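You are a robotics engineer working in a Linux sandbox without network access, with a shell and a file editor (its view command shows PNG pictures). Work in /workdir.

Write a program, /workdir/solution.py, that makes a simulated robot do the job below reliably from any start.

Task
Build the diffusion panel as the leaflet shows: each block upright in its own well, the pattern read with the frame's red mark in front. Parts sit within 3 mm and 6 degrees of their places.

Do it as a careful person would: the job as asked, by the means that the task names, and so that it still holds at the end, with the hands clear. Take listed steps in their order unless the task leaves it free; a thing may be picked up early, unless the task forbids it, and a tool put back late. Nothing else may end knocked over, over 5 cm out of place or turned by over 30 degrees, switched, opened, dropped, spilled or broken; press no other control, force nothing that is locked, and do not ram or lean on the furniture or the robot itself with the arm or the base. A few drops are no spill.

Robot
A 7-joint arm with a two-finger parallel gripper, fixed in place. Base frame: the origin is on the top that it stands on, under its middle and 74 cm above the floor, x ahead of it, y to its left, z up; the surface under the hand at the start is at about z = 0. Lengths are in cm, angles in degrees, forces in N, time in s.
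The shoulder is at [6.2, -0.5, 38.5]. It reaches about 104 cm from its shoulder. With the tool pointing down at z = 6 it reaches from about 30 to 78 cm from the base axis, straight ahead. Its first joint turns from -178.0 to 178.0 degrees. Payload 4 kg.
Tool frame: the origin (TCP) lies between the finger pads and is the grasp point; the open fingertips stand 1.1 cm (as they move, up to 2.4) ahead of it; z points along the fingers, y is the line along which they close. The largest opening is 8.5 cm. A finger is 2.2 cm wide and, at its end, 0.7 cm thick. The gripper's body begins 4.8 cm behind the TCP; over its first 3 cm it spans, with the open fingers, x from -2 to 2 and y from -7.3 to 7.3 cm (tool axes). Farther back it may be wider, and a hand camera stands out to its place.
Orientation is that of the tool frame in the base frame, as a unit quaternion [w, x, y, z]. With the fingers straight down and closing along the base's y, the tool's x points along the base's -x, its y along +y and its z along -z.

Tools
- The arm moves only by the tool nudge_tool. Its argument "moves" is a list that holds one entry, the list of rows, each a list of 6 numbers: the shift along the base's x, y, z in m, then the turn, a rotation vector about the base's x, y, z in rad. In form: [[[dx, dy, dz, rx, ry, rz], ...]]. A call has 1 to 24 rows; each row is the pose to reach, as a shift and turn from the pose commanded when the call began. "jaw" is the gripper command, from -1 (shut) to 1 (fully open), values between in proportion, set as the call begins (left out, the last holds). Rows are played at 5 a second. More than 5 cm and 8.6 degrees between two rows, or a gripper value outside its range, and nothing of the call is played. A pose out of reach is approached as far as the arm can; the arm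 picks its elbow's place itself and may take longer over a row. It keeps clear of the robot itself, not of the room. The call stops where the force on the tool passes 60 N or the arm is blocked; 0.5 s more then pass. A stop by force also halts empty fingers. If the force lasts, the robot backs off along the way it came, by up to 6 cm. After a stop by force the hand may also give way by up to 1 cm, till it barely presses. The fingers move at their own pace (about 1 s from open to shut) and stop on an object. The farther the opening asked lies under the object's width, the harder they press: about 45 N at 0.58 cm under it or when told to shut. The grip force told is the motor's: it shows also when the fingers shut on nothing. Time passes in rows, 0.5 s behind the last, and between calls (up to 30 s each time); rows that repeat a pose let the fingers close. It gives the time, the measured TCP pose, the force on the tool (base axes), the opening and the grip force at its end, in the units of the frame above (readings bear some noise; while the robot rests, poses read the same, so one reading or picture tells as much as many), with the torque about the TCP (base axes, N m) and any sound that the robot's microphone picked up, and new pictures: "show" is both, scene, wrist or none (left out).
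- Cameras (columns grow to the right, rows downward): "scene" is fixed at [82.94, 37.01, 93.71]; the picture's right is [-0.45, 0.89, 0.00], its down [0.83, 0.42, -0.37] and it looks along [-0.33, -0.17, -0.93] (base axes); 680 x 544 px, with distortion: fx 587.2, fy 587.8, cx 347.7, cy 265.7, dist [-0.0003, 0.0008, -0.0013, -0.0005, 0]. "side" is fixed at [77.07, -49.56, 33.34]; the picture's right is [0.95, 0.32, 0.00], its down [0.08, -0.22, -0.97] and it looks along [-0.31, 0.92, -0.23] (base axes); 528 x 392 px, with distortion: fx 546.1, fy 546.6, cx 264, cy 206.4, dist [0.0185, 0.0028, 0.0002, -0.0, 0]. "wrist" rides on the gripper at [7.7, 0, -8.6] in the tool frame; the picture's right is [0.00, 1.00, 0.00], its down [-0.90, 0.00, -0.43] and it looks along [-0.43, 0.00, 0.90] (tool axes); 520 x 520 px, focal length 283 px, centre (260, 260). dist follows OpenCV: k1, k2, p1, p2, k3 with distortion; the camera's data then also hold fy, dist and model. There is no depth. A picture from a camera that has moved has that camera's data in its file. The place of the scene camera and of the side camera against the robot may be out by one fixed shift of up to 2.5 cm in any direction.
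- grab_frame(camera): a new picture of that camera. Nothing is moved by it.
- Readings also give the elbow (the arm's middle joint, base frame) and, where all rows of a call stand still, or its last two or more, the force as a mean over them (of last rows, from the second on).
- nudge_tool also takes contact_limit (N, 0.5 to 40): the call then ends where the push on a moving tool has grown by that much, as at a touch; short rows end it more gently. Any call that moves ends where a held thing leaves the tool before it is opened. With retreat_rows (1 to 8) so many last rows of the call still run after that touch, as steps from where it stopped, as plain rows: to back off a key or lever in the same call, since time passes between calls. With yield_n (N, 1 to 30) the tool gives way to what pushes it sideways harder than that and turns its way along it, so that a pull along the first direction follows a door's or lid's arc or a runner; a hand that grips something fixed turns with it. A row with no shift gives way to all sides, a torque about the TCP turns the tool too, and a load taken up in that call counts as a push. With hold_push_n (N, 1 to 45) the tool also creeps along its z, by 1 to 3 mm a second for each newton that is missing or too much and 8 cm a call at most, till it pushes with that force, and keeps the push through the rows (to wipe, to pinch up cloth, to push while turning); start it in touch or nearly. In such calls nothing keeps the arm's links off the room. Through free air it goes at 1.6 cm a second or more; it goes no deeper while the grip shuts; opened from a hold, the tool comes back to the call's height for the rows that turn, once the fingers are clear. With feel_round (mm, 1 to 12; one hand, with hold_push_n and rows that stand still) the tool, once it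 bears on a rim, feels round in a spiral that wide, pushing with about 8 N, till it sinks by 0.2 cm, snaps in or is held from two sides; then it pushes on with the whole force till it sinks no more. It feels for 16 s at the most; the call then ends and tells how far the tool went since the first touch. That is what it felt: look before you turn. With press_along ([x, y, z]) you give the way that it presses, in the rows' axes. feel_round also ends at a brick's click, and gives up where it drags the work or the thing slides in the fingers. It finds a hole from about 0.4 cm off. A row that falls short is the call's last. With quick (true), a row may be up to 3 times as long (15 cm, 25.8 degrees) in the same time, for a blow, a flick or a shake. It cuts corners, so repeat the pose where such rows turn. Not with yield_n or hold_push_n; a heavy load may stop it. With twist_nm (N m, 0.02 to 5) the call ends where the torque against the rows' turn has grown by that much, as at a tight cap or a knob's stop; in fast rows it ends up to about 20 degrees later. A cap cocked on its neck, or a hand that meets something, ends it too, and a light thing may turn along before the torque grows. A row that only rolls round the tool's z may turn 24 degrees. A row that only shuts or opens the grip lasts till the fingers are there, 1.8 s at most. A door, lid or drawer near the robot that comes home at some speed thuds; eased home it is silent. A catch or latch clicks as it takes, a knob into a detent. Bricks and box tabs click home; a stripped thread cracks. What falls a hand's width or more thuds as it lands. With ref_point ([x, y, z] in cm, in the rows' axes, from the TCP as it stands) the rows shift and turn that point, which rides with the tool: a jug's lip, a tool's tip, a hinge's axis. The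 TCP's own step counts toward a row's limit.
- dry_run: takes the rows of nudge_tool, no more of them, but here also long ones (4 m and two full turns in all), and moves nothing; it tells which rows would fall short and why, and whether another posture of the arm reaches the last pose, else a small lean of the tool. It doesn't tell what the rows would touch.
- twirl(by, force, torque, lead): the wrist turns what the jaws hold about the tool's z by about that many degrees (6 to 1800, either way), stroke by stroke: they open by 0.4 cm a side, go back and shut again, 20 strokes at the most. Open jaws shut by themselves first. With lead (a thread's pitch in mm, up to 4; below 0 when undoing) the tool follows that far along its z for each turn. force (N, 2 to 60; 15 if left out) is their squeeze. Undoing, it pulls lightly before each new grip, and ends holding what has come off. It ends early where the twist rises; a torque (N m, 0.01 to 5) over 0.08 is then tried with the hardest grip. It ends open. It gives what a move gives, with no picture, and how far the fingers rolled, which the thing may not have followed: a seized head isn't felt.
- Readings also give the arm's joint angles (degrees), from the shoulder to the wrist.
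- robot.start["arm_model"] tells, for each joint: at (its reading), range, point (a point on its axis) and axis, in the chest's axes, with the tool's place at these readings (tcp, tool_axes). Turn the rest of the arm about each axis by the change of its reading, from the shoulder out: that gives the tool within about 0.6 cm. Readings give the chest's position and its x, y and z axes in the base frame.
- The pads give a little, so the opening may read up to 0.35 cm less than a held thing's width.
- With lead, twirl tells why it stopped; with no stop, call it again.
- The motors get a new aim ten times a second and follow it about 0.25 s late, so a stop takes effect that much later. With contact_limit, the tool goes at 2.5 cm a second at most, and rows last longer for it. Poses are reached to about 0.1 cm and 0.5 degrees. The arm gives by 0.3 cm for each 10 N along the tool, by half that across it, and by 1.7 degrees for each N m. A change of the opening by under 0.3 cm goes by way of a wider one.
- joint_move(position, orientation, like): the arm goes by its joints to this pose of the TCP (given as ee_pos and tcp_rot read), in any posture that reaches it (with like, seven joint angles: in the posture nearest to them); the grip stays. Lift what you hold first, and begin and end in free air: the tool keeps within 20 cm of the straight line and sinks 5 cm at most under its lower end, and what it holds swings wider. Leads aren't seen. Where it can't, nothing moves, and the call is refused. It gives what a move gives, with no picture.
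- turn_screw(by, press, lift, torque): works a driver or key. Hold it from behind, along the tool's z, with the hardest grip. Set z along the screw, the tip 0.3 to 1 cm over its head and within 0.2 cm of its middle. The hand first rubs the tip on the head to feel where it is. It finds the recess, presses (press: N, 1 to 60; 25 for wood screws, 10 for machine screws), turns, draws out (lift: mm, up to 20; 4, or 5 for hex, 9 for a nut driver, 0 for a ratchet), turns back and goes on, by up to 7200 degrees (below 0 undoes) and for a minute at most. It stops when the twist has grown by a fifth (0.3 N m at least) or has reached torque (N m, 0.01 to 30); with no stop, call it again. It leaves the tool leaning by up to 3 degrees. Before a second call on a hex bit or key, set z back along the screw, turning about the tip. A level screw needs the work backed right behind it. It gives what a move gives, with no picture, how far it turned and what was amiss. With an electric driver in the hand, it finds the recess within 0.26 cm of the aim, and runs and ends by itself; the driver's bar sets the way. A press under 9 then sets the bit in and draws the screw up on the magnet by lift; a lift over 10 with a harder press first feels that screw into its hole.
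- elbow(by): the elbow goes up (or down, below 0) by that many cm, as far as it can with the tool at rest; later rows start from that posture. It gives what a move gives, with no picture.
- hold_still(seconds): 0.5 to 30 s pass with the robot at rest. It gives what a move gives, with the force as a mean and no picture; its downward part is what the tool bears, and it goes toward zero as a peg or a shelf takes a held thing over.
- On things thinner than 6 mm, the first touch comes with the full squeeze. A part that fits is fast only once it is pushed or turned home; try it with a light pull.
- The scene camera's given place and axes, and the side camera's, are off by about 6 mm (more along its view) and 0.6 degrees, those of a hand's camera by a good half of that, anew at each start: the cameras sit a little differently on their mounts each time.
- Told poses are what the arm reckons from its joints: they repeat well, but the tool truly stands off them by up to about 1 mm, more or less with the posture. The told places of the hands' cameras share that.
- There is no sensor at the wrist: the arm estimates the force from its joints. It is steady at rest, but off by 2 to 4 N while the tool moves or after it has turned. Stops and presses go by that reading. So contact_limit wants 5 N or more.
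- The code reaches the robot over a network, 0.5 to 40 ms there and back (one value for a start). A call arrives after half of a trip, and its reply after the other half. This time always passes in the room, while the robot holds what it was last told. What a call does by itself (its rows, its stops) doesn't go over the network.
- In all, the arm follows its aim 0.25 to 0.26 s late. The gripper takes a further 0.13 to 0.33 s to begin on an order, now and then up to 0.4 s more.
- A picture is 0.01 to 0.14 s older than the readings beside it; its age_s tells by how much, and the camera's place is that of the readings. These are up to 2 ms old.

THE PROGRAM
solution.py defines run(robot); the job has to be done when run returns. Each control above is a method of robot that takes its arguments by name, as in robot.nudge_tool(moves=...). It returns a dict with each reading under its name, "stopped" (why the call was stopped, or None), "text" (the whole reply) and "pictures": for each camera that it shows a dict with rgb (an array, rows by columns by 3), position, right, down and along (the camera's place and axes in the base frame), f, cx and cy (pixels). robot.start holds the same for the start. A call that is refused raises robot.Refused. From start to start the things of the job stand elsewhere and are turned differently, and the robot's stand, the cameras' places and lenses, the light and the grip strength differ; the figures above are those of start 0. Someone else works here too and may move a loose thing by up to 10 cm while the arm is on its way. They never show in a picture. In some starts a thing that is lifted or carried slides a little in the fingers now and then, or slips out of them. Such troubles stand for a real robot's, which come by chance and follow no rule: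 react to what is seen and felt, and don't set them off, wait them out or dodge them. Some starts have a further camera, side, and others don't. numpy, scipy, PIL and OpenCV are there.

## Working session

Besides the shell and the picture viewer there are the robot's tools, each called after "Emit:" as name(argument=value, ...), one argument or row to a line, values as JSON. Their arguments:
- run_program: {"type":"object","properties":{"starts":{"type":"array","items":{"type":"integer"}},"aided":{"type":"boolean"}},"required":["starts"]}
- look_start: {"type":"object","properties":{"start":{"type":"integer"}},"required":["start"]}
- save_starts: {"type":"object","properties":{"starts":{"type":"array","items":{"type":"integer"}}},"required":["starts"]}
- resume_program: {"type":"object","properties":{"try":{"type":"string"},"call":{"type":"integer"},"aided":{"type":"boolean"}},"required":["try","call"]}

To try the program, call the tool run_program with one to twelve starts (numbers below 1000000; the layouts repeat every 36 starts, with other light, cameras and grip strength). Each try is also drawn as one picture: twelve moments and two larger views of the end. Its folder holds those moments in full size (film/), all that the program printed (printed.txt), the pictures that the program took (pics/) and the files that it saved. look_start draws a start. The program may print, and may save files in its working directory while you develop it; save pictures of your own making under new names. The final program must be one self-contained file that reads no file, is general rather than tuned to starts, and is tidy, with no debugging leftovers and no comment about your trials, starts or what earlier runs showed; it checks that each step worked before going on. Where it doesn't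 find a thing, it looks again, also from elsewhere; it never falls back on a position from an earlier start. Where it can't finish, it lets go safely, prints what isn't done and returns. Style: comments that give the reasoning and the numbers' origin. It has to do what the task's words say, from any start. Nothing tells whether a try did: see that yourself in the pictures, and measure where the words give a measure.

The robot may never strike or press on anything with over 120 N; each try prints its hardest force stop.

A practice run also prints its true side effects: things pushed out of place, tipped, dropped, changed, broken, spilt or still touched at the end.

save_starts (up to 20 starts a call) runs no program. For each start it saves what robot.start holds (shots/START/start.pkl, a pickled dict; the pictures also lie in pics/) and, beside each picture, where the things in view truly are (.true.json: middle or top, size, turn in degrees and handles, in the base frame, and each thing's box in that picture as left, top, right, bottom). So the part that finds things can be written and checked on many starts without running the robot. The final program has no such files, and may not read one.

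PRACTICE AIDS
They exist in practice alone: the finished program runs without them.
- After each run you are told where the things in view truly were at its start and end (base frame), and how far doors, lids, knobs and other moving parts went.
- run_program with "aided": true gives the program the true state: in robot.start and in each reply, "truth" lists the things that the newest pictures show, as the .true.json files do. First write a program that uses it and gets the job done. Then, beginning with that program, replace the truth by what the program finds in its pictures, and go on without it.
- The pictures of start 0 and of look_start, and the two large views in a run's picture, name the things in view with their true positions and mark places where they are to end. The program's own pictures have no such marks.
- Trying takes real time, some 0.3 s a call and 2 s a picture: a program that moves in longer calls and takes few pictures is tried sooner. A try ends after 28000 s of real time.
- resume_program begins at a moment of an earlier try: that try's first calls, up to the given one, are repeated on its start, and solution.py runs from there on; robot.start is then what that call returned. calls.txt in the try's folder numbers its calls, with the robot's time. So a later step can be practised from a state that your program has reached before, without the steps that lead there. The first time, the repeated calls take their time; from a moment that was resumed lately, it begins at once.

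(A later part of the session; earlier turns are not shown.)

```bash
cd /workdir && wc -l src/*.py && cat src/p1_model.py && cat dev/wrap.py dev/build.sh dev/ed.py
```

```text
  284 src/p1_model.py
  632 src/p2_vision.py
  144 src/p3_arm.py
  186 src/p4_plan.py
  425 src/p5_job.py
 1671 total
"""Build the diffusion panel that the leaflet shows.

The hand camera finds the frame, is calibrated on the frame's grid, reads the leaflet's
"from above" plan and finds the blocks.  The blocks then go in by the leaflet's steps, shortest
first, so that the fingers always work above the neighbours.  A well leaves a block only 0.6 mm a
side, so the held block and the frame are measured in one and the same picture, just over the rim.
Whenever a step doesn't turn out as expected, the place is looked over again and the work is
planned anew from what is there; a fallen block is stood up on the mat first.

Lengths are in cm, angles in radians unless written with DEG, all in the robot's base frame.
"""
import copy
import itertools
from collections import namedtuple
from functools import cached_property, lru_cache

import cv2
import numpy as np
from scipy import ndimage
from scipy.optimize import least_squares
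from scipy.spatial.transform import Rotation

DEG = np.pi / 180
UP = np.array([0.0, 0.0, 1.0])

# The kit's measures.  The kinds of block are listed in the order of the leaflet's steps.
KINDS = ("cream", "teal", "orange", "brown")
LENGTHS = (3.0, 5.0, 7.0, 9.0)
SIDE = 3.6                                  # a block's square section
EDGE_RADIUS = 0.13                          # the rounding of its edges
FRAME_SIZE = np.array([23.3, 19.2, 2.5])
ROWS, COLUMNS = 4, 5
PITCH, WELL, WELL_DEPTH = 4.1, 3.7, 1.0
MARK_LENGTH, MARK_OFFSET = 10.0, 9.1        # the red mark, and how far it is from the frame's middle
PAGE = np.array([42.0, 29.7])               # the leaflet is an A3 sheet
TABLE_Z = 0.0                               # the top that the robot stands on

# The hand camera's place and its right, down and viewing axes in the tool frame, as specified.
CAMERA_AT = np.array([7.67, 0.0, -8.64])
CAMERA_AXES = Rotation.from_euler("zy", [90 * DEG, -np.arcsin(0.43)]).as_matrix()


class Trouble(Exception):
    """A step didn't turn out as expected; `near` is where to look."""

    def __init__(self, what, near=None):
        super().__init__(what)
        self.near = near


# ------------------------------------------------------------------------------------- geometry

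def unit(v):
    return v / np.maximum(np.linalg.norm(v, axis=-1, keepdims=True), 1e-9)


def turn(rotation_vector):
    return Rotation.from_rotvec(rotation_vector).as_matrix()


def turn_vector(matrix):
    return Rotation.from_matrix(matrix).as_rotvec()


def level(angle):
    """The horizontal unit vector at this angle from the base's x."""
    return np.array([np.cos(angle), np.sin(angle), 0.0])


def bearing(v):
    return np.arctan2(v[1], v[0])


def wrap(angle):
    return (angle + np.pi) % (2 * np.pi) - np.pi


def tilt(axes):
    """The angle of these axes' z from the vertical."""
    return np.arccos(min(abs(axes[2, 2]), 1.0))


def angle_between(axes_a, axes_b):
    return np.arccos(np.clip((np.sum(axes_a * axes_b) - 1) / 2, -1, 1))


def pointing_down(heading, pitch=0.0):
    """Tool axes with the camera towards `heading`; a positive pitch swings the fingers that way."""
    return turn(UP * heading) @ np.diag([1.0, -1.0, -1.0]) @ turn([0, pitch, 0])


CORNERS = np.array(list(itertools.product((-1, 1), repeat=3)), float)
CUBE_TURNS = np.rint(Rotation.create_group("O").as_matrix())
BLOCK_TURNS = CUBE_TURNS[CUBE_TURNS[:, 2, 2] != 0]      # those that leave a block looking the same
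# A box's 12 edges: the direction of each, and the normals of the two faces that meet there.
EDGE_ALONG, EDGE_FACE_A, EDGE_FACE_B = np.array(
    [(np.eye(3)[k], a * np.eye(3)[k - 1], b * np.eye(3)[k - 2])
     for k in range(3) for a in (-1, 1) for b in (-1, 1)]).transpose(1, 0, 2)


class Box:
    """A cuboid.  Moved copies keep the tag, so they count as the same thing."""
    tags = itertools.count(1)
    kind = -1

    def __init__(self, centre, axes, half):
        self.centre, self.axes, self.half = (np.array(v, float) for v in (centre, axes, half))
        self.tag = next(Box.tags)

    def at(self, centre, axes):
        other = copy.copy(self)
        other.centre, other.axes = np.array(centre, float), np.array(axes, float)
        return other

    def carried(self, position, axes):
        """This box, given in the frame (position, axes), in base coordinates."""
        return self.at(position + axes @ self.centre, axes @ self.axes)

    def relative_to(self, position, axes):
        return self.at((self.centre - position) @ axes, axes.T @ self.axes)

    def local(self, points):
        return (points - self.centre) @ self.axes

    def world(self, points):
        return np.asarray(points) @ self.axes.T + self.centre

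    def corners(self):
        return self.world(CORNERS * self.half)

    def top(self):
        return self.centre[2] + np.abs(self.axes[2]) @ self.half

    def bottom(self):
        return 2 * self.centre[2] - self.top()

    def distance(self, points):
        """Distance of points from the surface, negative inside."""
        q = np.abs(self.local(points)) - self.half
        return np.linalg.norm(np.maximum(q, 0), axis=-1) + np.minimum(q.max(-1), 0)

    def skin(self, spacing):
        """Points all over the surface."""
        ticks = [np.linspace(-1, 1, int(np.ceil(2 * h / spacing)) + 1) for h in self.half]
        grid = np.stack(np.meshgrid(*ticks), -1).reshape(-1, 3)
        return self.world(grid[np.abs(grid).max(1) == 1] * self.half)


class Block(Box):
    """A block; its z runs along its length."""

    def __init__(self, kind, centre, axes):
        super().__init__(centre, axes, (SIDE / 2, SIDE / 2, LENGTHS[kind] / 2))
        self.kind = kind

    @property
    def lean(self):
        return tilt(self.axes)

    def flat_on(self, floor):
        """The block set down flat at this height, on the face that is lowest."""
        k = np.argmax(np.abs(self.axes[2]))
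        up = self.axes[:, k] * np.sign(self.axes[2, k])
        levelling = turn(unit(np.cross(up, UP)) * np.arccos(min(up[2], 1.0)))
        return self.at((*self.centre[:2], floor + self.half[k]), levelling @ self.axes)

    def stands_on(self, floor):
        return self.lean < 1 * DEG and abs(self.centre[2] - self.half[2] - floor) < 0.15

    def turned_like(self, other):
        """The same solid, with its axes named as nearly as may be like the other's."""
        return self.at(self.centre, max(self.axes @ BLOCK_TURNS, key=lambda axes: np.sum(axes * other.axes)))

    def edges(self, eye):
        """Points on the outline as seen from `eye`, its direction there, and the way inward."""
        eye = self.local(eye)
        rows = []
        for along, a, b in zip(EDGE_ALONG, EDGE_FACE_A, EDGE_FACE_B):
            if (eye @ a > self.half @ abs(a)) != (eye @ b > self.half @ abs(b)):
                core = (a + b) * (self.half - EDGE_RADIUS)
                out = unit(np.cross(along, core - eye))
                out *= np.sign(out @ (a + b))
                span = self.half @ along - 0.35
                rows += [(core + EDGE_RADIUS * out + s * along, along, -out)
                         for s in np.linspace(-span, span, int(span * 5) + 2)]
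        return np.array(rows).reshape(-1, 3, 3).transpose(1, 0, 2)


class Leaflet(Box):
    """The leaflet; x runs to the right, y up the page."""
    kind = -2

    def __init__(self, centre, axes):
        super().__init__(centre, axes, (*(PAGE / 2 + 0.4), 0.2))


class Frame(Box):
    """The frame.  With the red mark (at -y) in front, x runs to the right, as on the plan."""
    wells = list(itertools.product(range(ROWS), range(COLUMNS)))

    def __init__(self, centre, axes):
        super().__init__(centre, axes, FRAME_SIZE / 2)

    @property
    def mat_z(self):
        return self.centre[2] - self.half[2]

    @staticmethod
    def mouth(well):
        """The middle of a well's opening, in the frame's axes; row 0 is at the back."""
        row, column = well
        return np.array([(column - (COLUMNS - 1) / 2) * PITCH, ((ROWS - 1) / 2 - row) * PITCH,
                         FRAME_SIZE[2] / 2])

    def seat(self, well, block):
        """The block as it would stand in this well, turned as little as may be."""
        return block.at(self.world(self.mouth(well) + UP * (block.half[2] - WELL_DEPTH)), self.axes).turned_like(block)

    def parts(self):
        """What is solid in it: the plate under the wells, and the walls round them."""
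        (x, y, z), wall = self.half, (PITCH - WELL) / 2
        parts = [((0, 0, -WELL_DEPTH / 2), (x, y, z - WELL_DEPTH / 2))]
        parts += [(((k - COLUMNS / 2) * PITCH, 0, 0), (wall, y, z)) for k in range(COLUMNS + 1)]
        parts += [((0, (k - ROWS / 2) * PITCH, 0), (x, wall, z)) for k in range(ROWS + 1)]
        return [Box(self.world(centre), self.axes, half) for centre, half in parts]

    def edges(self, eye):
        """Points on the wells' rims and on the outline, their direction, and the way onto the lit wood."""
        rows = []
        for out in map(level, np.arange(4) * 90 * DEG):
            along = np.cross(UP, out)
            rows += [(self.mouth(well) + out * WELL / 2 + s * along, along, out)
                     for well in self.wells for s in (-1, 0, 1)]
            # A side that is in view looks like the top, so there it is the lower edge that shows.
            edge = out + (-UP if self.local(eye) @ out > self.half @ abs(out) else UP)
            span = self.half @ abs(along) - 0.5
            rows += [(edge * self.half + s * along, along, -out)
                     for s in np.linspace(-span, span, 36)
                     if out[1] > -0.5 or abs(s) > MARK_LENGTH / 2 + 0.5]
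        return np.array(rows).transpose(1, 0, 2)


def tip_reach(opening):
    """How far the fingertips stand ahead of the TCP: 1.1 open, 2.4 shut, on links of 5.75."""
    return np.sqrt(5.75 ** 2 - (opening / 2 - 0.57) ** 2) - 3.3


def hand_boxes(opening):
    """The outline of the gripper, its camera and the wrist, in the tool frame."""
    pad, tip = opening / 2, tip_reach(opening)
    finger = [(1.1, pad, pad + 0.75, tip - 3.75, tip),                    # pad
              (0.8, pad + 0.75, pad + 1.3, tip - 3.75, tip - 0.45),       # its backing
              (1.95, pad - 0.1, pad + 2.3, tip - 6.0, tip - 3.75),        # its root
              (1.95, pad - 0.1, pad + 3.1, tip - 6.0, tip - 4.35),        # knuckle
              (1.95, 1.0, max(6.9, pad + 3.1), -8.5, tip - 6.0)]          # links
    spans = [((-x, x), sorted((s * y0, s * y1)), (z0, z1))
             for x, y0, y1, z0, z1 in finger for s in (-1, 1)]
    spans += [((-2.0, 2.0), (-4.3, 4.3), (-10.0, -4.8)),                  # palm
              ((-5.5, 3.8), (-3.8, 3.8), (-14.0, -8.5)),                  # body and plug
              ((3.8, 9.8), (-2.2, 2.2), (-12.5, -8.1)),                   # camera on its bracket
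              ((-4.0, 7.8), (-4.6, 4.6), (-17.0, -14.0)),                 # flange
              ((-4.2, 4.2), (-4.2, 4.2), (-35.0, -17.0))]                 # wrist
    return [Box(np.mean(s, 1), np.eye(3), np.ptp(s, 1) / 2) for s in spans]


@lru_cache(maxsize=None)
def hand_skin(opening):
    """Points all over the hand: close together on the pads, elsewhere sparse but standing off."""
    points = []
    for box in hand_boxes(opening):
        spacing = 0.45 if box.half.max() < 1.9 else 1.0 if box.centre[2] > -8 else 2.0
        points.append(Box(box.centre, box.axes, box.half + 0.6 * (spacing - 0.45)).skin(spacing))
    return np.vstack(points)


def clearance(points, obstacles, enough=2.0):
    """The least distance of the points from the obstacles and the table, up to `enough`."""
    least = min(enough, points[:, 2].min() - TABLE_Z)
    points = points[np.argsort(points[:, 2])]
    for box in obstacles:
        near = points[:np.searchsorted(points[:, 2], box.top() + enough)]
        if len(near):
            least = min(least, box.distance(near).min())
    return least


# ---- dev logging
import pickle as _pk, traceback as _tb, time as _time, builtins as _bi
_run=run
def run(robot):
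    log=[]; LF=open('log.txt','w'); np.set_printoptions(suppress=True,linewidth=200,precision=2)
    def L(*a): _bi.print(f'[{len(log)-1} t={log[-1][2].get("time_s")}]',*a,file=LF,flush=True)
    def strip(r):
        r=dict(r); r['pictures']={k:{a:b for a,b in p.items() if a!='rgb'} for k,p in (r.get('pictures') or {}).items()}; return r
    class Proxy:
        Refused=robot.Refused
        start={k:v for k,v in robot.start.items() if k!='truth'}
        def __getattr__(s,n):
            def call(**kw):
                r=getattr(robot,n)(**kw); log.append((n,kw,strip(r)))
                if r.get('stopped') or 'out of reach' in r['text']: L('STOP',r.get('stopped'),r.get('force'),r.get('ee_pos'),r.get('joint angles'))
                if r.get('sound'): L('SOUND',r['sound'])
                return {k:v for k,v in r.items() if k!='truth'}
            return call
    log.append(('start',{},strip(robot.start)))
    said=[]
    def pr(*a):
        L('PRINT',*a); said.append(a)
        if len(said)<9 or not a[0].startswith('Look'): _bi.print(f'[{len(log)-1}]',a[0].replace('Looking again, as ','')[:70] if a[0].startswith('Look') else a[0])
    globals()['print']=pr
    def B(b): return b and f'{"CTOB"[b.kind]}{b.centre} lean {b.lean/DEG:.0f}'
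    def hook(name,before=None,after=None):
        f=getattr(Job,name)
        def g(s,*a,**k):
            if before: L(name,*before(s,*a,**k))
            r=f(s,*a,**k)
            if after: L(name+' done',*after(s,r,*a,**k))
            return r
        setattr(Job,name,g)
    hook('pick',lambda s,m:(B(m.block),f'cost {m.cost:.1f} tilt {tilt(m.pose[1])/DEG:.0f} head {attitude(m.pose)[1]/DEG:.0f} open',m.opening,m.block.relative_to(*m.pose).centre,m.goal.well or B(m.goal.block)),lambda s,r,m:(s.grip.centre,s.arm.opening))
    hook('measure_load',None,lambda s,r:(s.grip.centre,f'lean {s.held().lean/DEG:.1f} foot',s.held().bottom().round(2),(s.bench.frame.local(s.held().centre)[:2]+[2.05,0])%4.1-2.05,'frame',s.bench.frame.centre))
    hook('line_up',lambda s,w:(w,)); hook('insert',lambda s,w:(w,))
    hook('take_stock',None,lambda s,r,v:('missing',s.missing(),'placed',len(s.bench.placed),'strays',[B(b) for b in s.bench.strays()]))
    try: _run(Proxy())
    except Exception: pr(_tb.format_exc())
    finally: _pk.dump(log,open('log.pkl','wb'))
    _bi.print('retries',(lambda t:t.count('line_up')-t.count('insert'))(open('log.txt').read()),'cpu',round(_time.process_time()))
cd /workdir; python3 - "$1" <<'P'
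import glob,sys
parts=[open(f).read().strip('\n') for f in sorted(glob.glob('src/p*.py'))]
s='\n\n\n'.join(parts)+'\n'
if sys.argv[1]=='dev': s+=open('dev/wrap.py').read()
open('solution.py','w').write(s)
P
python3 -c "import solution"; rm -rf __pycache__
def sub(f,a,b,new):
    s=open('/workdir/src/'+f).read(); i=s.index(a); j=s.index(b,i) if b else len(s)
    open('/workdir/src/'+f,'w').write(s[:i]+new+s[j:])
def rep(f,a,b):
    s=open('/workdir/src/'+f).read(); assert s.count(a)==1,(a,s.count(a))
    open('/workdir/src/'+f,'w').write(s.replace(a,b))
M,V,A,P,J='p1_model.py','p2_vision.py','p3_arm.py','p4_plan.py','p5_job.py'
```

```bash
cd /workdir && head -c 29000 src/p2_vision.py
```

```text
# ------------------------------------------------------------------------------------- pictures

def ramp(x, zero, one):
    return np.clip((x - zero) / (one - zero), 0, 1)


def hues(rgb, cast=(0.0, 0.0)):
    """ln(R/G) and ln(G/B): shade leaves them alone, and a colour cast only shifts them."""
    logs = np.log(rgb + 4)
    return logs[..., 0] - logs[..., 1] - cast[0], logs[..., 1] - logs[..., 2] - cast[1]


def is_red(rgb):
    a, b = hues(rgb)
    return (a > 0.55) & (b < 0.4 * a)


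def block_colours(rgb, cast):
    """How well each pixel suits each kind, from 0 to 1.

    Against the grey mat the hues are about: cream (0.10, 0.25), teal (-0.6, 0.03), orange
    (0.55, 0.72), brown (0.33, 0.27), and bare wood (0.19, 0.36).  Bright light clips first the red
    and then the green, which turns cream into white and orange into yellow.
    """
    a, b = hues(rgb, cast)
    red, green, blue = np.moveaxis(rgb, -1, 0)
    cream = ramp(b, 0.09, 0.14) * ramp(a, -0.14, -0.08) * ramp(a - 0.15 * b, 0.105, 0.075)
    cream = np.maximum(cream * ramp(green, 45, 60), ramp(green, 240, 250))
    cream *= 1 - ramp(red, 245, 252) * ramp(b, 0.26, 0.31)
    teal = ramp(a, -0.12, -0.22) * ramp(b, 0.32, 0.22)
    orange = ramp(b, 0.33, 0.43) * ramp(b - 0.5 * a, 0.0, 0.1) * ramp(a - 0.25 * b, 0.18, 0.24)
    yellow = np.maximum(ramp(b, 0.4, 0.47) * ramp(green, 218, 205), 0.6 * ramp(b, 0.3, 0.36) * ramp(green, 246, 238))
    orange = np.maximum(orange, ramp(red, 245, 252) * yellow)
    brown = (ramp(a, 0.07, 0.13) * ramp(a, 0.56, 0.48) * ramp(b - 1.2 * a, 0.05, -0.02)
             * ramp(b, 0.5, 0.4) * ramp(b - 0.3 * a, -0.03, 0.03) * ramp(green, 185, 165))
    return np.stack([cream, teal, orange, brown]).astype(np.float32)


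def camera_pose(picture):
    axes = np.stack([picture["right"], picture["down"], picture["along"]], 1)
    return np.array(picture["position"], float), turn(turn_vector(axes))


def tool_pose(picture):
    """The tool's pose from the hand camera's, which is told more finely than the tool's own."""
    position, axes = camera_pose(picture)
    axes = axes @ CAMERA_AXES.T
    return position - axes @ CAMERA_AT, axes


def remounted(pose, error):
    """A camera's pose, shifted and turned in its own axes."""
    position, axes = pose
    return position + axes @ error[:3], axes @ turn(error[3:])


class View:
    """A picture with its camera, and a record of what known things cover which pixels."""

    def __init__(self, picture, opening=None, mount=np.zeros(6), cast=(0.0, 0.0)):
        self.picture, self.opening = picture, opening
        self.rgb = np.asarray(picture["rgb"], np.float32)
        self.shape = self.rgb.shape[:2]
        self.focal = picture["f"]
        self.middle = np.array([picture["cx"], picture["cy"]]) - 0.5
        self.told = camera_pose(picture)
        self.eye, self.axes = remounted(self.told, mount)
        self.cast = cast
        self.hand = []
        if opening is not None:
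            self.tool = tool_pose(picture)
            self.hand = [box.carried(*self.tool) for box in hand_boxes(opening) if box.centre[2] > -8]
        self.cover([])

    def adjusted(self, mount, cast):
        return View(self.picture, self.opening, mount, cast)

    @cached_property
    def smooth(self):
        return cv2.GaussianBlur(self.rgb, (0, 0), 0.9)

    @cached_property
    def colours(self):
        return block_colours(self.smooth, self.cast)

    def project(self, points, pose=None):
        eye, axes = pose or (self.eye, self.axes)
        q = (points - eye) @ axes
        return q[..., :2] / np.maximum(q[..., 2:], 0.1) * self.focal + self.middle, q[..., 2]

    def rays(self, pixels):
        """Directions through these pixels, of length 1 along the camera's axis."""
        return (pixels - self.middle) / self.focal @ self.axes[:, :2].T + self.axes[:, 2]

    def index(self, pixels):
        """Flat indices of pixels.  Those outside fall on the border, which counts as hidden."""
        column, row = (np.clip(pixels[..., k] + 0.5, 0, self.shape[1 - k] - 1).astype(int) for k in (0, 1))
        return row * self.shape[1] + column

    def cover(self, boxes, afresh=True):
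        """Draw the hand and these boxes into maps of depth, tag and kind."""
        if afresh:
            self.depth = np.full(self.shape, -np.inf, np.float32)
            self.depth[3:-3, 3:-3] = np.inf
            self.tag, self.kind = np.zeros(self.shape, np.int32), np.full(self.shape, -1, np.int8)
            boxes = self.hand + list(boxes)
        for box in boxes:
            outline, _ = self.project(box.corners())
            u0, v0 = np.clip(outline.min(0), 0, self.shape[::-1]).astype(int)
            u1, v1 = np.clip(outline.max(0) + 2, 0, self.shape[::-1]).astype(int)
            u = ((np.arange(u0, u1) - self.middle[0]) / self.focal).astype(np.float32)
            v = ((np.arange(v0, v1) - self.middle[1]) / self.focal).astype(np.float32)[:, None]
            enter, leave = 0.0, np.inf
            for way, start, half in zip((box.axes.T @ self.axes).tolist(), box.local(self.eye).tolist(),
                                        box.half.tolist()):
                with np.errstate(divide="ignore", invalid="ignore"):
                    pace = 1 / (u * way[0] + v * way[1] + way[2])
                    enter = np.maximum(enter, -start * pace - half * abs(pace))
                    leave = np.minimum(leave, -start * pace + half * abs(pace))
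            patch = np.s_[v0:v1, u0:u1]
            hit = (enter < leave) & (enter < self.depth[patch])
            self.depth[patch][hit] = enter[hit]
            self.tag[patch][hit], self.kind[patch][hit] = box.tag, box.kind

    def sees(self, index, depth, thing=None):
        """Whether nothing known, other than the thing itself, stands before these points."""
        clear = self.depth.ravel()[index] > depth - 0.4
        return clear if thing is None else clear | (self.tag.ravel()[index] == thing.tag)

    def flatten(self, sheet, scale):
        """The picture laid onto a box's middle plane (x to the right, y up), and where it is valid."""
        width, height = (2 * sheet.half[:2] * scale).astype(int)
        grid = np.stack(np.meshgrid(np.arange(width), np.arange(height)), -1)
        pixels, depth = self.project(on_sheet(sheet, grid, scale))
        return resample(self.smooth, pixels, cv2.INTER_LINEAR), self.sees(self.index(pixels), depth, sheet)


def resample(image, pixels, method=cv2.INTER_CUBIC):
    return cv2.remap(image, pixels.astype(np.float32), None, method)


def on_sheet(sheet, pixels, scale):
    """Where the pixels of a flattened picture lie."""
    offset = (np.asarray(pixels) / scale - sheet.half[:2]) * [1, -1]
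    return sheet.centre + offset @ sheet.axes[:, :2].T


def patches(mask, sheet, scale):
    """A flattened mask's patches, largest first: the rectangle round each (long side x), its area."""
    contours, _ = cv2.findContours(mask.astype(np.uint8), cv2.RETR_EXTERNAL, cv2.CHAIN_APPROX_SIMPLE)
    for contour in sorted(contours, key=cv2.contourArea, reverse=True):
        area = cv2.contourArea(contour) / scale ** 2
        if area > 1:
            points = on_sheet(sheet, cv2.boxPoints(cv2.minAreaRect(contour)), scale)
            short, long = sorted((points[1] - points[0], points[2] - points[1]), key=np.linalg.norm)
            normal = sheet.axes[:, 2]
            axes = np.stack([unit(long), np.cross(normal, unit(long)), normal], 1)
            yield Box(points.mean(0), axes, (np.linalg.norm(long) / 2, np.linalg.norm(short) / 2, 0)), area


def opened(mask, size):
    return cv2.morphologyEx(mask.astype(np.uint8), cv2.MORPH_OPEN, np.ones((size, size), np.uint8))


# -------------------------------------------------------------------- fitting boxes to pictures

def trace(view, thing, reach):
    """Find the thing's edges in the picture, up to `reach` pixels from where they should be.

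    Gives, for each edge point in view: the point, the edge's inward normal in the picture, and how
    far along that the edge was found (nan if there is none).
    """
    points, along, inward = thing.edges(view.eye)
    points, along, inward = thing.world(points), along @ thing.axes.T, inward @ thing.axes.T
    pixels, depth = view.project(points)
    tangent = unit(view.project(points + 0.01 * along)[0] - pixels)
    normal = tangent[:, ::-1] * [1, -1]
    normal *= np.sign(((view.project(points + 0.01 * inward)[0] - pixels) * normal).sum(1))[:, None]
    is_block = thing.kind >= 0
    seen = np.isfinite(view.depth.ravel()[view.index(pixels)].clip(max=0))
    for shift in (2.5, 5) if is_block else (-3, 3):
        seen &= view.sees(view.index(pixels + shift * normal), depth, thing)
    points, pixels, tangent, normal = points[seen], pixels[seen], tangent[seen], normal[seen]
    if not len(points):
        return points, normal, np.zeros(0)

    # Profiles across the edge in half pixels; averaging along the edge takes out the grain.
    steps = np.arange(-reach - 1, reach + 1.1, 0.5)
    across = pixels[:, None] + normal[:, None] * steps[:, None]
    profile = np.mean([resample(view.rgb, across + s * tangent[:, None]) for s in range(-2, 3)], 0)
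    rise = profile[:, 2:] - profile[:, :-2]
    slope = np.sqrt((rise ** 2).mean(2)) if is_block else rise.mean(2)
    before, peak, after = slope[:, :-2], slope[:, 1:-1], slope[:, 2:]
    merit = ((peak > 2.5) & (peak >= before) & (peak > after)) * abs(peak) / (abs(peak) + 12)
    merit *= np.exp(-0.5 * (steps[2:-2] / reach) ** 2)
    if is_block:
        def beside(image, shift):
            return resample(image, across[:, 2:-2] + shift * normal[:, None], cv2.INTER_LINEAR)

        # The block's colour should end at the edge.  Its shadow has its hue too, but is far darker.
        face = beside(view.smooth, 5).sum(-1) + 1
        inner, outer = (beside(view.colours[thing.kind], 2.5 * s)
                        * ramp(beside(view.smooth, 1.5 * s).sum(-1) / face, 0.4, 0.7) for s in (1, -1))
        merit *= 0.15 + inner * (1 - 0.6 * outer)
    best = np.arange(len(points)), merit.argmax(1)
    bend = np.minimum(before[best] - 2 * peak[best] + after[best], -1e-6)
    offset = steps[2:-2][best[1]] + 0.25 * (before[best] - after[best]) / bend
    return points, normal, np.where(merit[best] > 0, offset, np.nan)


def fit(thing, views, play, reaches=(5, 3, 2), axes=np.eye(3)):
    """Move the thing until its edges lie on those in the pictures.

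    `play` tells how far it may well be off: three shifts and three turns, in the given axes.
    """
    basis = np.kron(np.eye(2), axes) * play
    moved = np.zeros(6)
    start = thing
    for reach in reaches:
        slopes, offsets = [], []
        for view in views:
            points, normal, offset = trace(view, thing, reach)
            found = np.isfinite(offset)
            q, normal = (points[found] - view.eye) @ view.axes, normal[found]
            pull = np.c_[normal, -(normal * q[:, :2]).sum(1) / q[:, 2]] * view.focal / q[:, 2:] @ view.axes.T
            slopes.append(np.c_[pull, np.cross(points[found] - thing.centre, pull)] @ basis)
            offsets.append(offset[found])
        slopes, offsets = np.vstack(slopes), np.concatenate(offsets)
        step = np.zeros(6)
        for softness in np.geomspace(reach, 0.2 * reach, 6):    # stray edges count less and less
            weighted = slopes.T / (1 + ((offsets - slopes @ step) / softness) ** 2)
            step = np.linalg.solve(weighted @ slopes + np.eye(6), weighted @ offsets - moved)
        moved += step
        change = basis @ moved
        thing = start.at(start.centre + change[:3], turn(change[3:]) @ start.axes)
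    return thing


def support(thing, views, tolerance=1.2):
    """The share of the thing's edge points that have an edge on them, and how many are in view."""
    offsets = np.concatenate([trace(view, thing, np.ceil(tolerance))[2] for view in views])
    return np.sum(np.abs(offsets) < tolerance) / max(len(offsets), 1), len(offsets)


def match(block, centres, axes, views, margin):
    """For many poses at once: how much of the block has its colour, and how well that ends at its outline."""
    face_a, face_b = np.repeat(EDGE_FACE_A, 3, 0), np.repeat(EDGE_FACE_B, 3, 0)
    spots = (EDGE_ALONG[:, None] * np.array([-0.75, 0, 0.75])[:, None]).reshape(-1, 3) * block.half
    inner, outer = (centres[:, None] + (spots + (face_a + face_b) * (block.half + s * margin))
                    @ axes.transpose(0, 2, 1) for s in (-1, 1))
    sums = np.zeros((4, len(centres)))
    for view in views:
        eye = np.einsum("ni,nij->nj", view.eye - centres, axes)
        on_outline = (eye @ face_a.T > abs(face_a) @ block.half) != (eye @ face_b.T > abs(face_b) @ block.half)
        pixels, depth = view.project(inner)
        i, o = view.index(pixels), view.index(view.project(outer)[0])
        colour, rgb = view.colours[block.kind].ravel(), view.smooth.reshape(-1, 3)
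        # Pixels of another block of the same colour tell nothing about this one.
        twin_i, twin_o = ((view.kind.ravel()[k] == block.kind) & (view.tag.ravel()[k] != block.tag) for k in (i, o))
        seen = view.sees(i, depth, block) & ~twin_i
        on_outline &= seen & ~twin_o
        alike = 0.4 + 0.6 * ramp(np.abs(rgb[i] - rgb[o]).max(-1), 35, 10)
        sums += [(seen * colour[i]).sum(1), seen.sum(1),
                 (on_outline * (colour[i] - colour[o] * alike)).sum(1), on_outline.sum(1)]
    # The added counts keep a pose that is mostly hidden from scoring well.
    return sums[0] / (sums[1] + 1), sums[2] / (sums[3] + 2)


def settle(block, centres, axes, views, play, frame_axes=np.eye(3), rounds=8):
    """Breed the given poses, within `play`, into the one that matches the colours best."""
    rng = np.random.default_rng(0)
    count = min(len(centres), 400)
    for scale in np.geomspace(1, 0.12, rounds):
        fill, outline = match(block, centres, axes, views, 0.1 + 0.5 * scale * min(1, max(play[:3])))
        best = np.argsort(-(fill + outline))[:count // 10]
        parents = np.resize(best, count)
        jitter = rng.normal(size=(count, 6)) * play * scale
        jitter[:len(best)] = 0
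        centres = centres[parents] + jitter[:, :3] @ frame_axes.T
        axes = turn(jitter[:, 3:] @ frame_axes.T) @ axes[parents]
    return block.at(centres[0], axes[0])


def credit(block, views, tolerance=1.2):
    """How far the pictures bear a block out, from 0 to 1; None if they hardly show the place."""
    share, count = support(block, views, tolerance)
    if count < 12:
        return None
    fill, _ = match(block, block.centre[None], block.axes[None], views, 0.4)
    return share * ramp(fill[0], 0.3, 0.7)


def is_in_view(block, views):
    return sum(support(block, [view])[1] >= 12 for view in views) >= 2


def is_gone(block, view):
    """Whether most of the block's place is in view, and shows neither its colour nor its outline."""
    share, count = support(block, [view], 3)
    if count < 0.6 * len(block.edges(view.eye)[0]):
        return False
    return share < 0.9 and match(block, block.centre[None], block.axes[None], [view], 0.4)[0][0] < 0.4


# What a fit may change: of a thing that stands on a known level, and of one that may lie anyhow.
STANDING = np.array([1.0, 1.0, 0, 0, 0, 0.3])
ANYHOW = np.array([1.0, 1.0, 1.0, 0.4, 0.4, 0.4])
# True poses have nearly all of their outline on edges, false ones seldom over half.
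SURE, BELIEVED = 0.78, 0.62


# ------------------------------------------------------------------------------- finding things

def find_frame(view, mat_z=TABLE_Z + 0.5, load=()):
    """The frame, from a red bar of the mark's size that has the grid of wells beside it.

    `load` holds the blocks that are in the frame already, in its axes; they hide parts of the grid.
    """
    scale = 5
    middle = view.eye - view.axes[:, 2] * view.eye[2] / min(view.axes[2, 2], -0.3)
    ground = Box((*middle[:2], mat_z + FRAME_SIZE[2]), np.eye(3), (70, 70, 0))
    rgb, valid = view.flatten(ground, scale)
    best, best_share = None, 0.55
    for bar, _ in patches(opened(is_red(rgb) & valid, 2), ground, scale):
        if abs(2 * bar.half[0] - MARK_LENGTH) > 1.5 or bar.half[1] > 1.6:
            continue
        pixel = view.project(bar.centre)[1] / view.focal
        for axes in (bar.axes, bar.axes * [-1, -1, 1]):
            frame = Frame(bar.centre + axes @ [0, MARK_OFFSET, -FRAME_SIZE[2] / 2], axes)
            view.cover([block.carried(frame.centre, frame.axes) for block in load])
            reaches = np.ceil([0.9 / pixel, 0.6 / pixel, 3, 2])
            frame = fit(frame, [view], np.array([1, 1, 1, 0.01, 0.01, 0.1]), reaches)
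            share, count = support(frame, [view])
            if count > 150 - 5 * len(load) and share > best_share:
                best, best_share = frame, share
    return best and best.at(best.centre, turn(UP * bearing(best.axes[:, 0])))


def follow_frame(views, frame, load, others):
    """Fit the frame anew, with the blocks in it; if it is no longer there, search the views for it."""
    best, best_share = frame, 0.4
    for guess in filter(None, itertools.chain([frame], (find_frame(view, frame.mat_z, load) for view in views))):
        guess = frame.at((*guess.centre[:2], frame.centre[2]), guess.axes)
        for reaches in ((9, 7, 5), (3, 2)):
            for view in views:
                view.cover(others + [block.carried(guess.centre, guess.axes) for block in load])
            guess = fit(guess, views, STANDING, reaches)
        share, _ = support(guess, views, 1.5)
        if share > best_share:
            best, best_share = guess, share
        if share > BELIEVED:
            break
    return best


def colour_cast(view, frame):
    """The hues of the grey mat round the frame."""
    ring = Box(frame.centre - UP * frame.half[2], frame.axes, (*(frame.half[:2] + 3), 0)).skin(0.5)
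    pixels, depth = view.project(ring[frame.distance(ring) > 1.5])
    index = view.index(pixels)
    a, b = hues(view.smooth.reshape(-1, 3)[index[view.sees(index, depth)]])
    grey = np.hypot(a, b) < np.percentile(np.hypot(a, b), 20) + 0.08
    return np.median(a[grey]), np.median(b[grey])


def find_mat(views, frame):
    """The grey rectangle that the frame stands on; failing that, a wide strip across the arm's way."""
    scale = 2
    ground = Box((*frame.centre[:2], frame.mat_z), np.eye(3), (65, 65, 0))
    votes = 0
    for view in views:
        rgb, valid = view.flatten(ground, scale)
        a, b = hues(rgb, view.cast)
        grey = (np.hypot(a + 0.04, b + 0.05) < 0.16) & (rgb[..., 1] > 45)     # daylight makes parts bluish
        votes = votes + valid * np.where(grey, 2, -1)
    for mat, _ in patches(opened(votes > 0, 5), ground, scale):
        if mat.distance(ground.centre) < 1:
            return Box((*mat.centre[:2], frame.mat_z - 1), mat.axes, (*mat.half[:2], 1))
    return Box(ground.centre - UP, turn(UP * 90 * DEG), (45, 20, 1))


def calibrate(views, frame):
    """The hand camera's error on its mount, and the frame's pose, from views of the frame.

    Turning the hand round tells the camera's sideways error from the frame's place, and leaning it
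    tells the error in height.  Each view may also be off by the arm's own error.
    """
    sightings = []
    for view in views:
        own = fit(frame, [view], np.array([1, 1, 1, 0.02, 0.02, 0.05]), (11, 7, 3, 2))
        points, normal, offset = trace(view, own, 2)
        good = np.abs(offset) < 0.8
        if good.sum() > max(100, 0.5 * len(good)):
            found = view.project(points[good])[0] + normal[good] * offset[good, None]
            sightings.append((view, own.local(points[good]), normal[good], found))
    if len(sightings) < 4:
        return None
    # Expected sizes of the errors: the mount's and the arm's, as specified.
    expected = np.r_[[0.4] * 3, [0.6 * DEG] * 3, np.tile([0.04] * 3 + [0.06 * DEG] * 3, len(sightings))]

    def misfit(x):
        placed, errors = frame.at(x[:3], turn(UP * x[3])), (x[4:] * expected).reshape(-1, 6)
        parts = [((view.project(placed.world(points), remounted(view.told, errors[0] + own))[0] - found)
                  * normal).sum(1) / 0.5 for (view, points, normal, found), own in zip(sightings, errors[1:])]
        return np.concatenate(parts + [x[4:]])

    x = least_squares(misfit, np.r_[frame.centre, bearing(frame.axes[:, 0]), 0 * expected], method="lm").x
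    if np.abs(x[10:]).max() > 8:    # the views disagree: the frame was moved between them
        return None
    return x[4:10] * expected[:6], frame.at(x[:3], turn(UP * x[3]))


def is_paper(rgb, valid, cast):
    """Neutral pixels that are about as bright as the brightest such."""
    neutral = valid & ((np.hypot(*hues(rgb, cast)) < 0.14) | (rgb.min(-1) > 235))
    return neutral & (rgb[..., 1] > 0.6 * np.percentile(rgb[..., 1] * neutral, 98))


def printed_points(views):
    """Points of print on white paper, triangulated between pairs of views."""
    sift, features, points = cv2.SIFT_create(), [], [np.zeros((0, 3))]
    for view in views:
        free = view.depth == np.inf
        near_paper = cv2.blur(is_paper(view.smooth, free, view.cast).astype(np.float32), (41, 41)) > 0.1
        keys, looks = sift.detectAndCompute(view.rgb[..., 1].astype(np.uint8), (near_paper & free).astype(np.uint8))
        if len(keys) > 10:
            features.append((view.eye, unit(view.rays(np.array([k.pt for k in keys]))), looks))
    for (eye_a, rays_a, looks_a), (eye_b, rays_b, looks_b) in itertools.combinations(features, 2):
        pairs = cv2.BFMatcher(crossCheck=True).match(looks_a, looks_b)
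        a, b = rays_a[[m.queryIdx for m in pairs]], rays_b[[m.trainIdx for m in pairs]]
        cross = np.cross(a, b)
        sine2 = (cross ** 2).sum(1) + 1e-12
        on_a = eye_a + a * ((np.cross(eye_b - eye_a, b) * cross).sum(1) / sine2)[:, None]
        on_b = eye_b + b * ((np.cross(eye_b - eye_a, a) * cross).sum(1) / sine2)[:, None]
        points.append((on_a + on_b)[(sine2 > 0.04) & (np.linalg.norm(on_a - on_b, axis=1) < 0.7)] / 2)
    return np.vstack(points)


def find_leaflet(views, frame):
    """The leaflet: a leaning plane full of print."""
    points = printed_points(views)
    points = points[(points[:, 2] > TABLE_Z + 1.5) & (np.linalg.norm(points - frame.centre, axis=1) < 55)]
    if len(points) < 20:
        return None
    rng, best = np.random.default_rng(0), points[:0]
    for p, q, r in points[rng.integers(len(points), size=(1500, 3))]:
        normal = unit(np.cross(q - p, r - p))
        on_plane = np.abs((points - p) @ normal) < 0.35
        if 0.05 < abs(normal[2]) < 0.9 and on_plane.sum() > len(best):
            best = points[on_plane]
    if len(best) < 20:
        return None
    middle = best.mean(0)
    normal = np.linalg.svd(best - middle, full_matrices=False)[2][2]
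    normal *= np.sign(normal[2])
    right = unit(np.cross(UP, normal))
    axes = np.stack([right, np.cross(normal, right), normal], 1)
    foot = middle - axes[:, 1] * (middle[2] - TABLE_Z) / axes[2, 1]
    # Along its foot line, the page is where a sheet of its size covers the most paper.
    strip, scale, votes = Box(foot + axes[:, 1] * PAGE[1] / 2, axes, (50, PAGE[1] / 2, 0)), 4, 0
    for view in views:
        rgb, valid = view.flatten(strip, scale)
        votes = votes + 2 * is_paper(rgb, valid, view.cast) - valid
    column = ndimage.uniform_filter1d(votes.sum(0).astype(float), int(PAGE[0] * scale)).argmax()
    return Leaflet(on_sheet(strip, (column, len(votes) / 2), scale), axes)


def find_plan(view, leaflet):
    """The drawing "from above": a grid of plain cells with the red mark before it, at any size."""
    scale = 10
    rgb, valid = view.flatten(leaflet, scale)
    contrast = cv2.morphologyEx(np.log(rgb + 20), cv2.MORPH_GRADIENT, np.ones((3, 3), np.uint8)).max(-1)
    features = np.stack([ramp(contrast, 0.03, 0.12), ramp(np.subtract(*hues(rgb, view.cast)), 0.2, 0.5)], -1)
    features = (features * valid[..., None]).astype(np.float32)
    best, best_score = None, 0.6
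    for size in np.geomspace(0.3, 0.8, 50):
        x, y = np.meshgrid(*(np.arange(-n, n + 1) / (size * scale)
                             for n in (FRAME_SIZE[:2] / 2 * size * scale).astype(int)))
        u, v = x / PITCH + COLUMNS / 2, y / PITCH + ROWS / 2
        inside = (abs(x) < (COLUMNS / 2 + 0.1) * PITCH) & (abs(y) < (ROWS / 2 + 0.1) * PITCH)
        from_line = np.minimum(abs(u - np.rint(u)), abs(v - np.rint(v)))
        lines, cells, mark = (mask / mask.sum() for mask in (
            inside & (from_line < 0.1), inside & (from_line > 0.25),
            (abs(x) < MARK_LENGTH / 2) & (abs(y - MARK_OFFSET) < 0.4)))
        pattern = np.stack([lines - cells, 0.3 * mark], -1).astype(np.float32)
        for quarter in range(4):
            turned = np.ascontiguousarray(np.rot90(pattern, quarter))
            _, score, _, corner = cv2.minMaxLoc(cv2.matchTemplate(features, turned, cv2.TM_CCORR))
            if score > best_score:
                middle = on_sheet(leaflet, np.add(corner, np.array(turned.shape[1::-1]) // 2), scale)
                best = Box(middle, leaflet.axes @ turn(UP * quarter * 90 * DEG), FRAME_SIZE / 2 * size)
                best_score = score
    return best


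def read_plan(view, leaflet):
    """The kind of block for each well; None unless the picture shows every cell clearly."""
    drawing = find_plan(view, leaflet)
    if drawing is None:
        return None
    spread = np.stack(np.meshgrid(np.linspace(-1, 1, 5), np.linspace(-1, 1, 5), 0), -1).reshape(-1, 3)
    spots = np.array([Frame.mouth(well) * [1, 1, 0] + spread for well in Frame.wells])
    pixels, depth = view.project(drawing.world(spots * drawing.half / (FRAME_SIZE / 2)))
    index = view.index(pixels)
    cells = np.median(view.smooth.reshape(-1, 3)[index], 1)
    # The print's colours, as hues and as log brightness against the lightest cell.
    inks = np.array([(0.08, 0.3, 0.0), (-0.7, 0.05, -0.45), (0.55, 0.75, -0.45), (0.28, 0.2, -1.15)])
    looks = np.c_[np.transpose(hues(cells, view.cast)), np.log((cells[:, 1] + 4) / (cells[:, 1].max() + 4))]
    gaps = np.linalg.norm((looks[:, None] - inks) * [1, 1, 0.6], axis=2)
    nearest, second = np.sort(gaps).T[:2]
    if view.sees(index, depth, leaflet).all() and np.all(nearest < 0.7 * second):
        return dict(zip(Frame.wells, gaps.argmin(1).tolist()))
    return None


def leeway(block, solids):
    """How far a block stands off the nearest solid; infinite if it is deeper in one than a fit can err."""
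    slack = 0.45
    gap = clearance(Box(block.centre, block.axes, block.half - slack).skin(0.35), solids)
    return gap - slack if gap > 0 else np.inf


def locate(block, views, solids):
    """Fit a block to several views, in a pose that it can rest in.  Gives its credit and the block.

    A free fit can err by some degrees, so one that lies flat on something is preferred unless it is
    clearly worse.  The short blocks are nearly cubes, so each axis is tried as their length.
    """
    def ways_up(b):
        return [b.at(b.centre, np.roll(b.axes, k, 1)) for k in range(3 if LENGTHS[b.kind] < 1.5 * SIDE else 1)]

    def merit(b):
        return credit(b, views, 0.8) or 0

    free = max((fit(b, views, ANYHOW, (5, 4, 3, 2)) for b in ways_up(block)), key=merit)
    best, best_merit = free, merit(free) - 0.12 if leeway(free, solids) < 1.0 else 0
    floors = {TABLE_Z} | {round(box.top(), 2) for box in solids if box.distance(block.centre) < 6}
    for start, floor in itertools.product([block] + ways_up(free), floors):
        flat = start.flat_on(floor)
        if abs(flat.top() - start.top()) < 1.2 and angle_between(flat.axes, start.axes) < 20 * DEG:
            flat = fit(flat, views, STANDING)
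            value = merit(flat) + 0.03 * flat.stands_on(floor)
            if value > best_merit and leeway(flat, solids) < 0.15:
                best, best_merit = flat, value
    return (credit(best, views) or 0) * (best_merit > 0), best


def guesses(kind, seed, floor, views, standing, rng):
    """The poses round a seed that suit the colours best: upright, flat on any face, and at any slant."""
    block = Block(kind, (*seed[:2], floor + LENGTHS[kind] / 2), np.eye(3))
    play = np.array([0.5, 0.5, 0, 0, 0, 0.2])
    yaws = turn(UP * rng.uniform(0, 90 * DEG, (1200, 1)))
    yield settle(block, block.centre + rng.normal(size=(150, 3)) * play[:3], yaws[:150], views, play, rounds=5)
    if not standing:
        for axes in (yaws @ np.tile(CUBE_TURNS, (50, 1, 1)), Rotation.random(1200, rng).as_matrix()):
            centres = seed + rng.normal(size=(1200, 3)) * LENGTHS[kind] / 6
            yield settle(block, centres, axes, views, 0.7 * ANYHOW, rounds=12)


def find_blocks(views, wanted, mat, solids, standing, least_credit):
    """Find up to wanted[kind] more blocks: standing on the mat, or else lying anyhow within 15 cm of it.

    Places whose pixels have a block's colour in all views, and belong to no known block, are the
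    seeds; rou
```

```bash
cd /workdir && tail -c +29001 src/p2_vision.py
```

```text
nd each, many poses are tried.  The views must be covered with the known things.
    """
    floor, rng, found = mat.top(), np.random.default_rng(0), []
    ticks = [np.arange(-h, h, 0.8) for h in mat.half[:2] + (0 if standing else 15)]
    grid = mat.world(np.stack(np.meshgrid(*ticks, mat.half[2] + np.arange(0.3, 14.5, 0.8), indexing="ij"), -1))
    free = np.ones(grid.shape[:3], bool)
    for box in solids:
        free &= box.distance(grid) > 0.5
    projected = [(view.index(pixels), depth) for view in views for pixels, depth in [view.project(grid)]]
    for kind in reversed(range(len(KINDS))):        # the tall ones first, as they hide the others
        if wanted[kind] <= 0:
            continue
        shown = votes = 0
        for view, (index, depth) in zip(views, projected):
            behind = view.kind.ravel()[index]       # the print has all the blocks' colours
            seen = view.sees(index, depth) & (behind != kind) & (behind != Leaflet.kind)
            shown, votes = shown + seen, votes + seen * view.colours[kind].ravel()[index]
        solid = free * ramp(votes / (shown + 0.3), 0.55, 0.85) * (shown >= (1 if standing else 2))
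        if standing:
            solid = solid[:, :, :int(LENGTHS[kind] / 0.8)].mean(2, keepdims=True)
        places, missing, failures = grid[:, :, :solid.shape[2]], wanted[kind], 0
        while missing and failures < 5:
            bulk = ndimage.uniform_filter(solid, 3)
            if bulk.max() < 0.35:
                break
            seed = places.reshape(-1, 3)[bulk.argmax()]
            belief, block = max((locate(guess, views, solids + found)
                                 for guess in guesses(kind, seed, floor, views, standing, rng)), key=lambda b: b[0])
            witnesses = sum((credit(block, [view]) or 0) > BELIEVED for view in views)
            if belief > least_credit and witnesses >= 2:
                found.append(block)
                missing -= 1
                for view in views:
                    view.cover([block], afresh=False)
                solid = solid * (block.distance(places) > 0.8)
            else:
                failures += 1
                solid = solid * (np.linalg.norm(places - seed, axis=-1) > 1.8)
    return found


def find_held(view, block):
    """The held block as it now sits; None if the picture doesn't tell.

    The pads fix its y.  One picture tells its distance poorly, so it is taken to have slid straight
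    down, if at all, unless a sideways slide or a swing between the pads suits far better.
    """
    def rated(start, play):
        fitted = fit(start, [view], np.array(play), axes=axes)
        # The ends alone show a slide, and they are short: count them as much as the whole.
        _, normal, offset = trace(view, fitted, 1)
        ends = np.abs(offset[np.abs(normal[:, 1]) > 0.9]) < 0.9
        return min(credit(fitted, [view]) or 0, 0.3 + 0.7 * ends.sum() / max(len(ends), 1)), fitted

    across = view.tool[1][:, 1]
    down = unit(across * across[2] - UP)
    axes = np.stack([np.cross(across, down), across, down], 1)
    centres, poses = block.centre + down * np.linspace(-0.5, 2.5, 200)[:, None], np.tile(block.axes, (200, 1, 1))
    slid, swung = (settle(block, centres, poses, [view], np.array(play), axes)
                   for play in ([0, 0.02, 0.2, 0, 0, 0], [0.3, 0.02, 0.4, 0, 0.08, 0]))
    straight, loose = [0, 0.1, 0.5, 0, 0, 0.005], [0.5, 0.1, 0.5, 0, 0.05, 0.005]
    # With the foot hidden, the pads' shade alone can make the block look narrower, and so farther off.
    doubt = 0.25 if support(block, [view])[1] > 0.9 * len(block.edges(view.eye)[0]) else 0.45
    best, best_value = None, 0
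    for start, play, penalty in ((block, straight, 0), (slid, straight, 0.08), (block, loose, doubt), (swung, loose, doubt)):
        value, fitted = rated(start, play)
        if value > 0.55 and value - penalty > best_value:
            best, best_value = fitted, value - penalty
    return best
```

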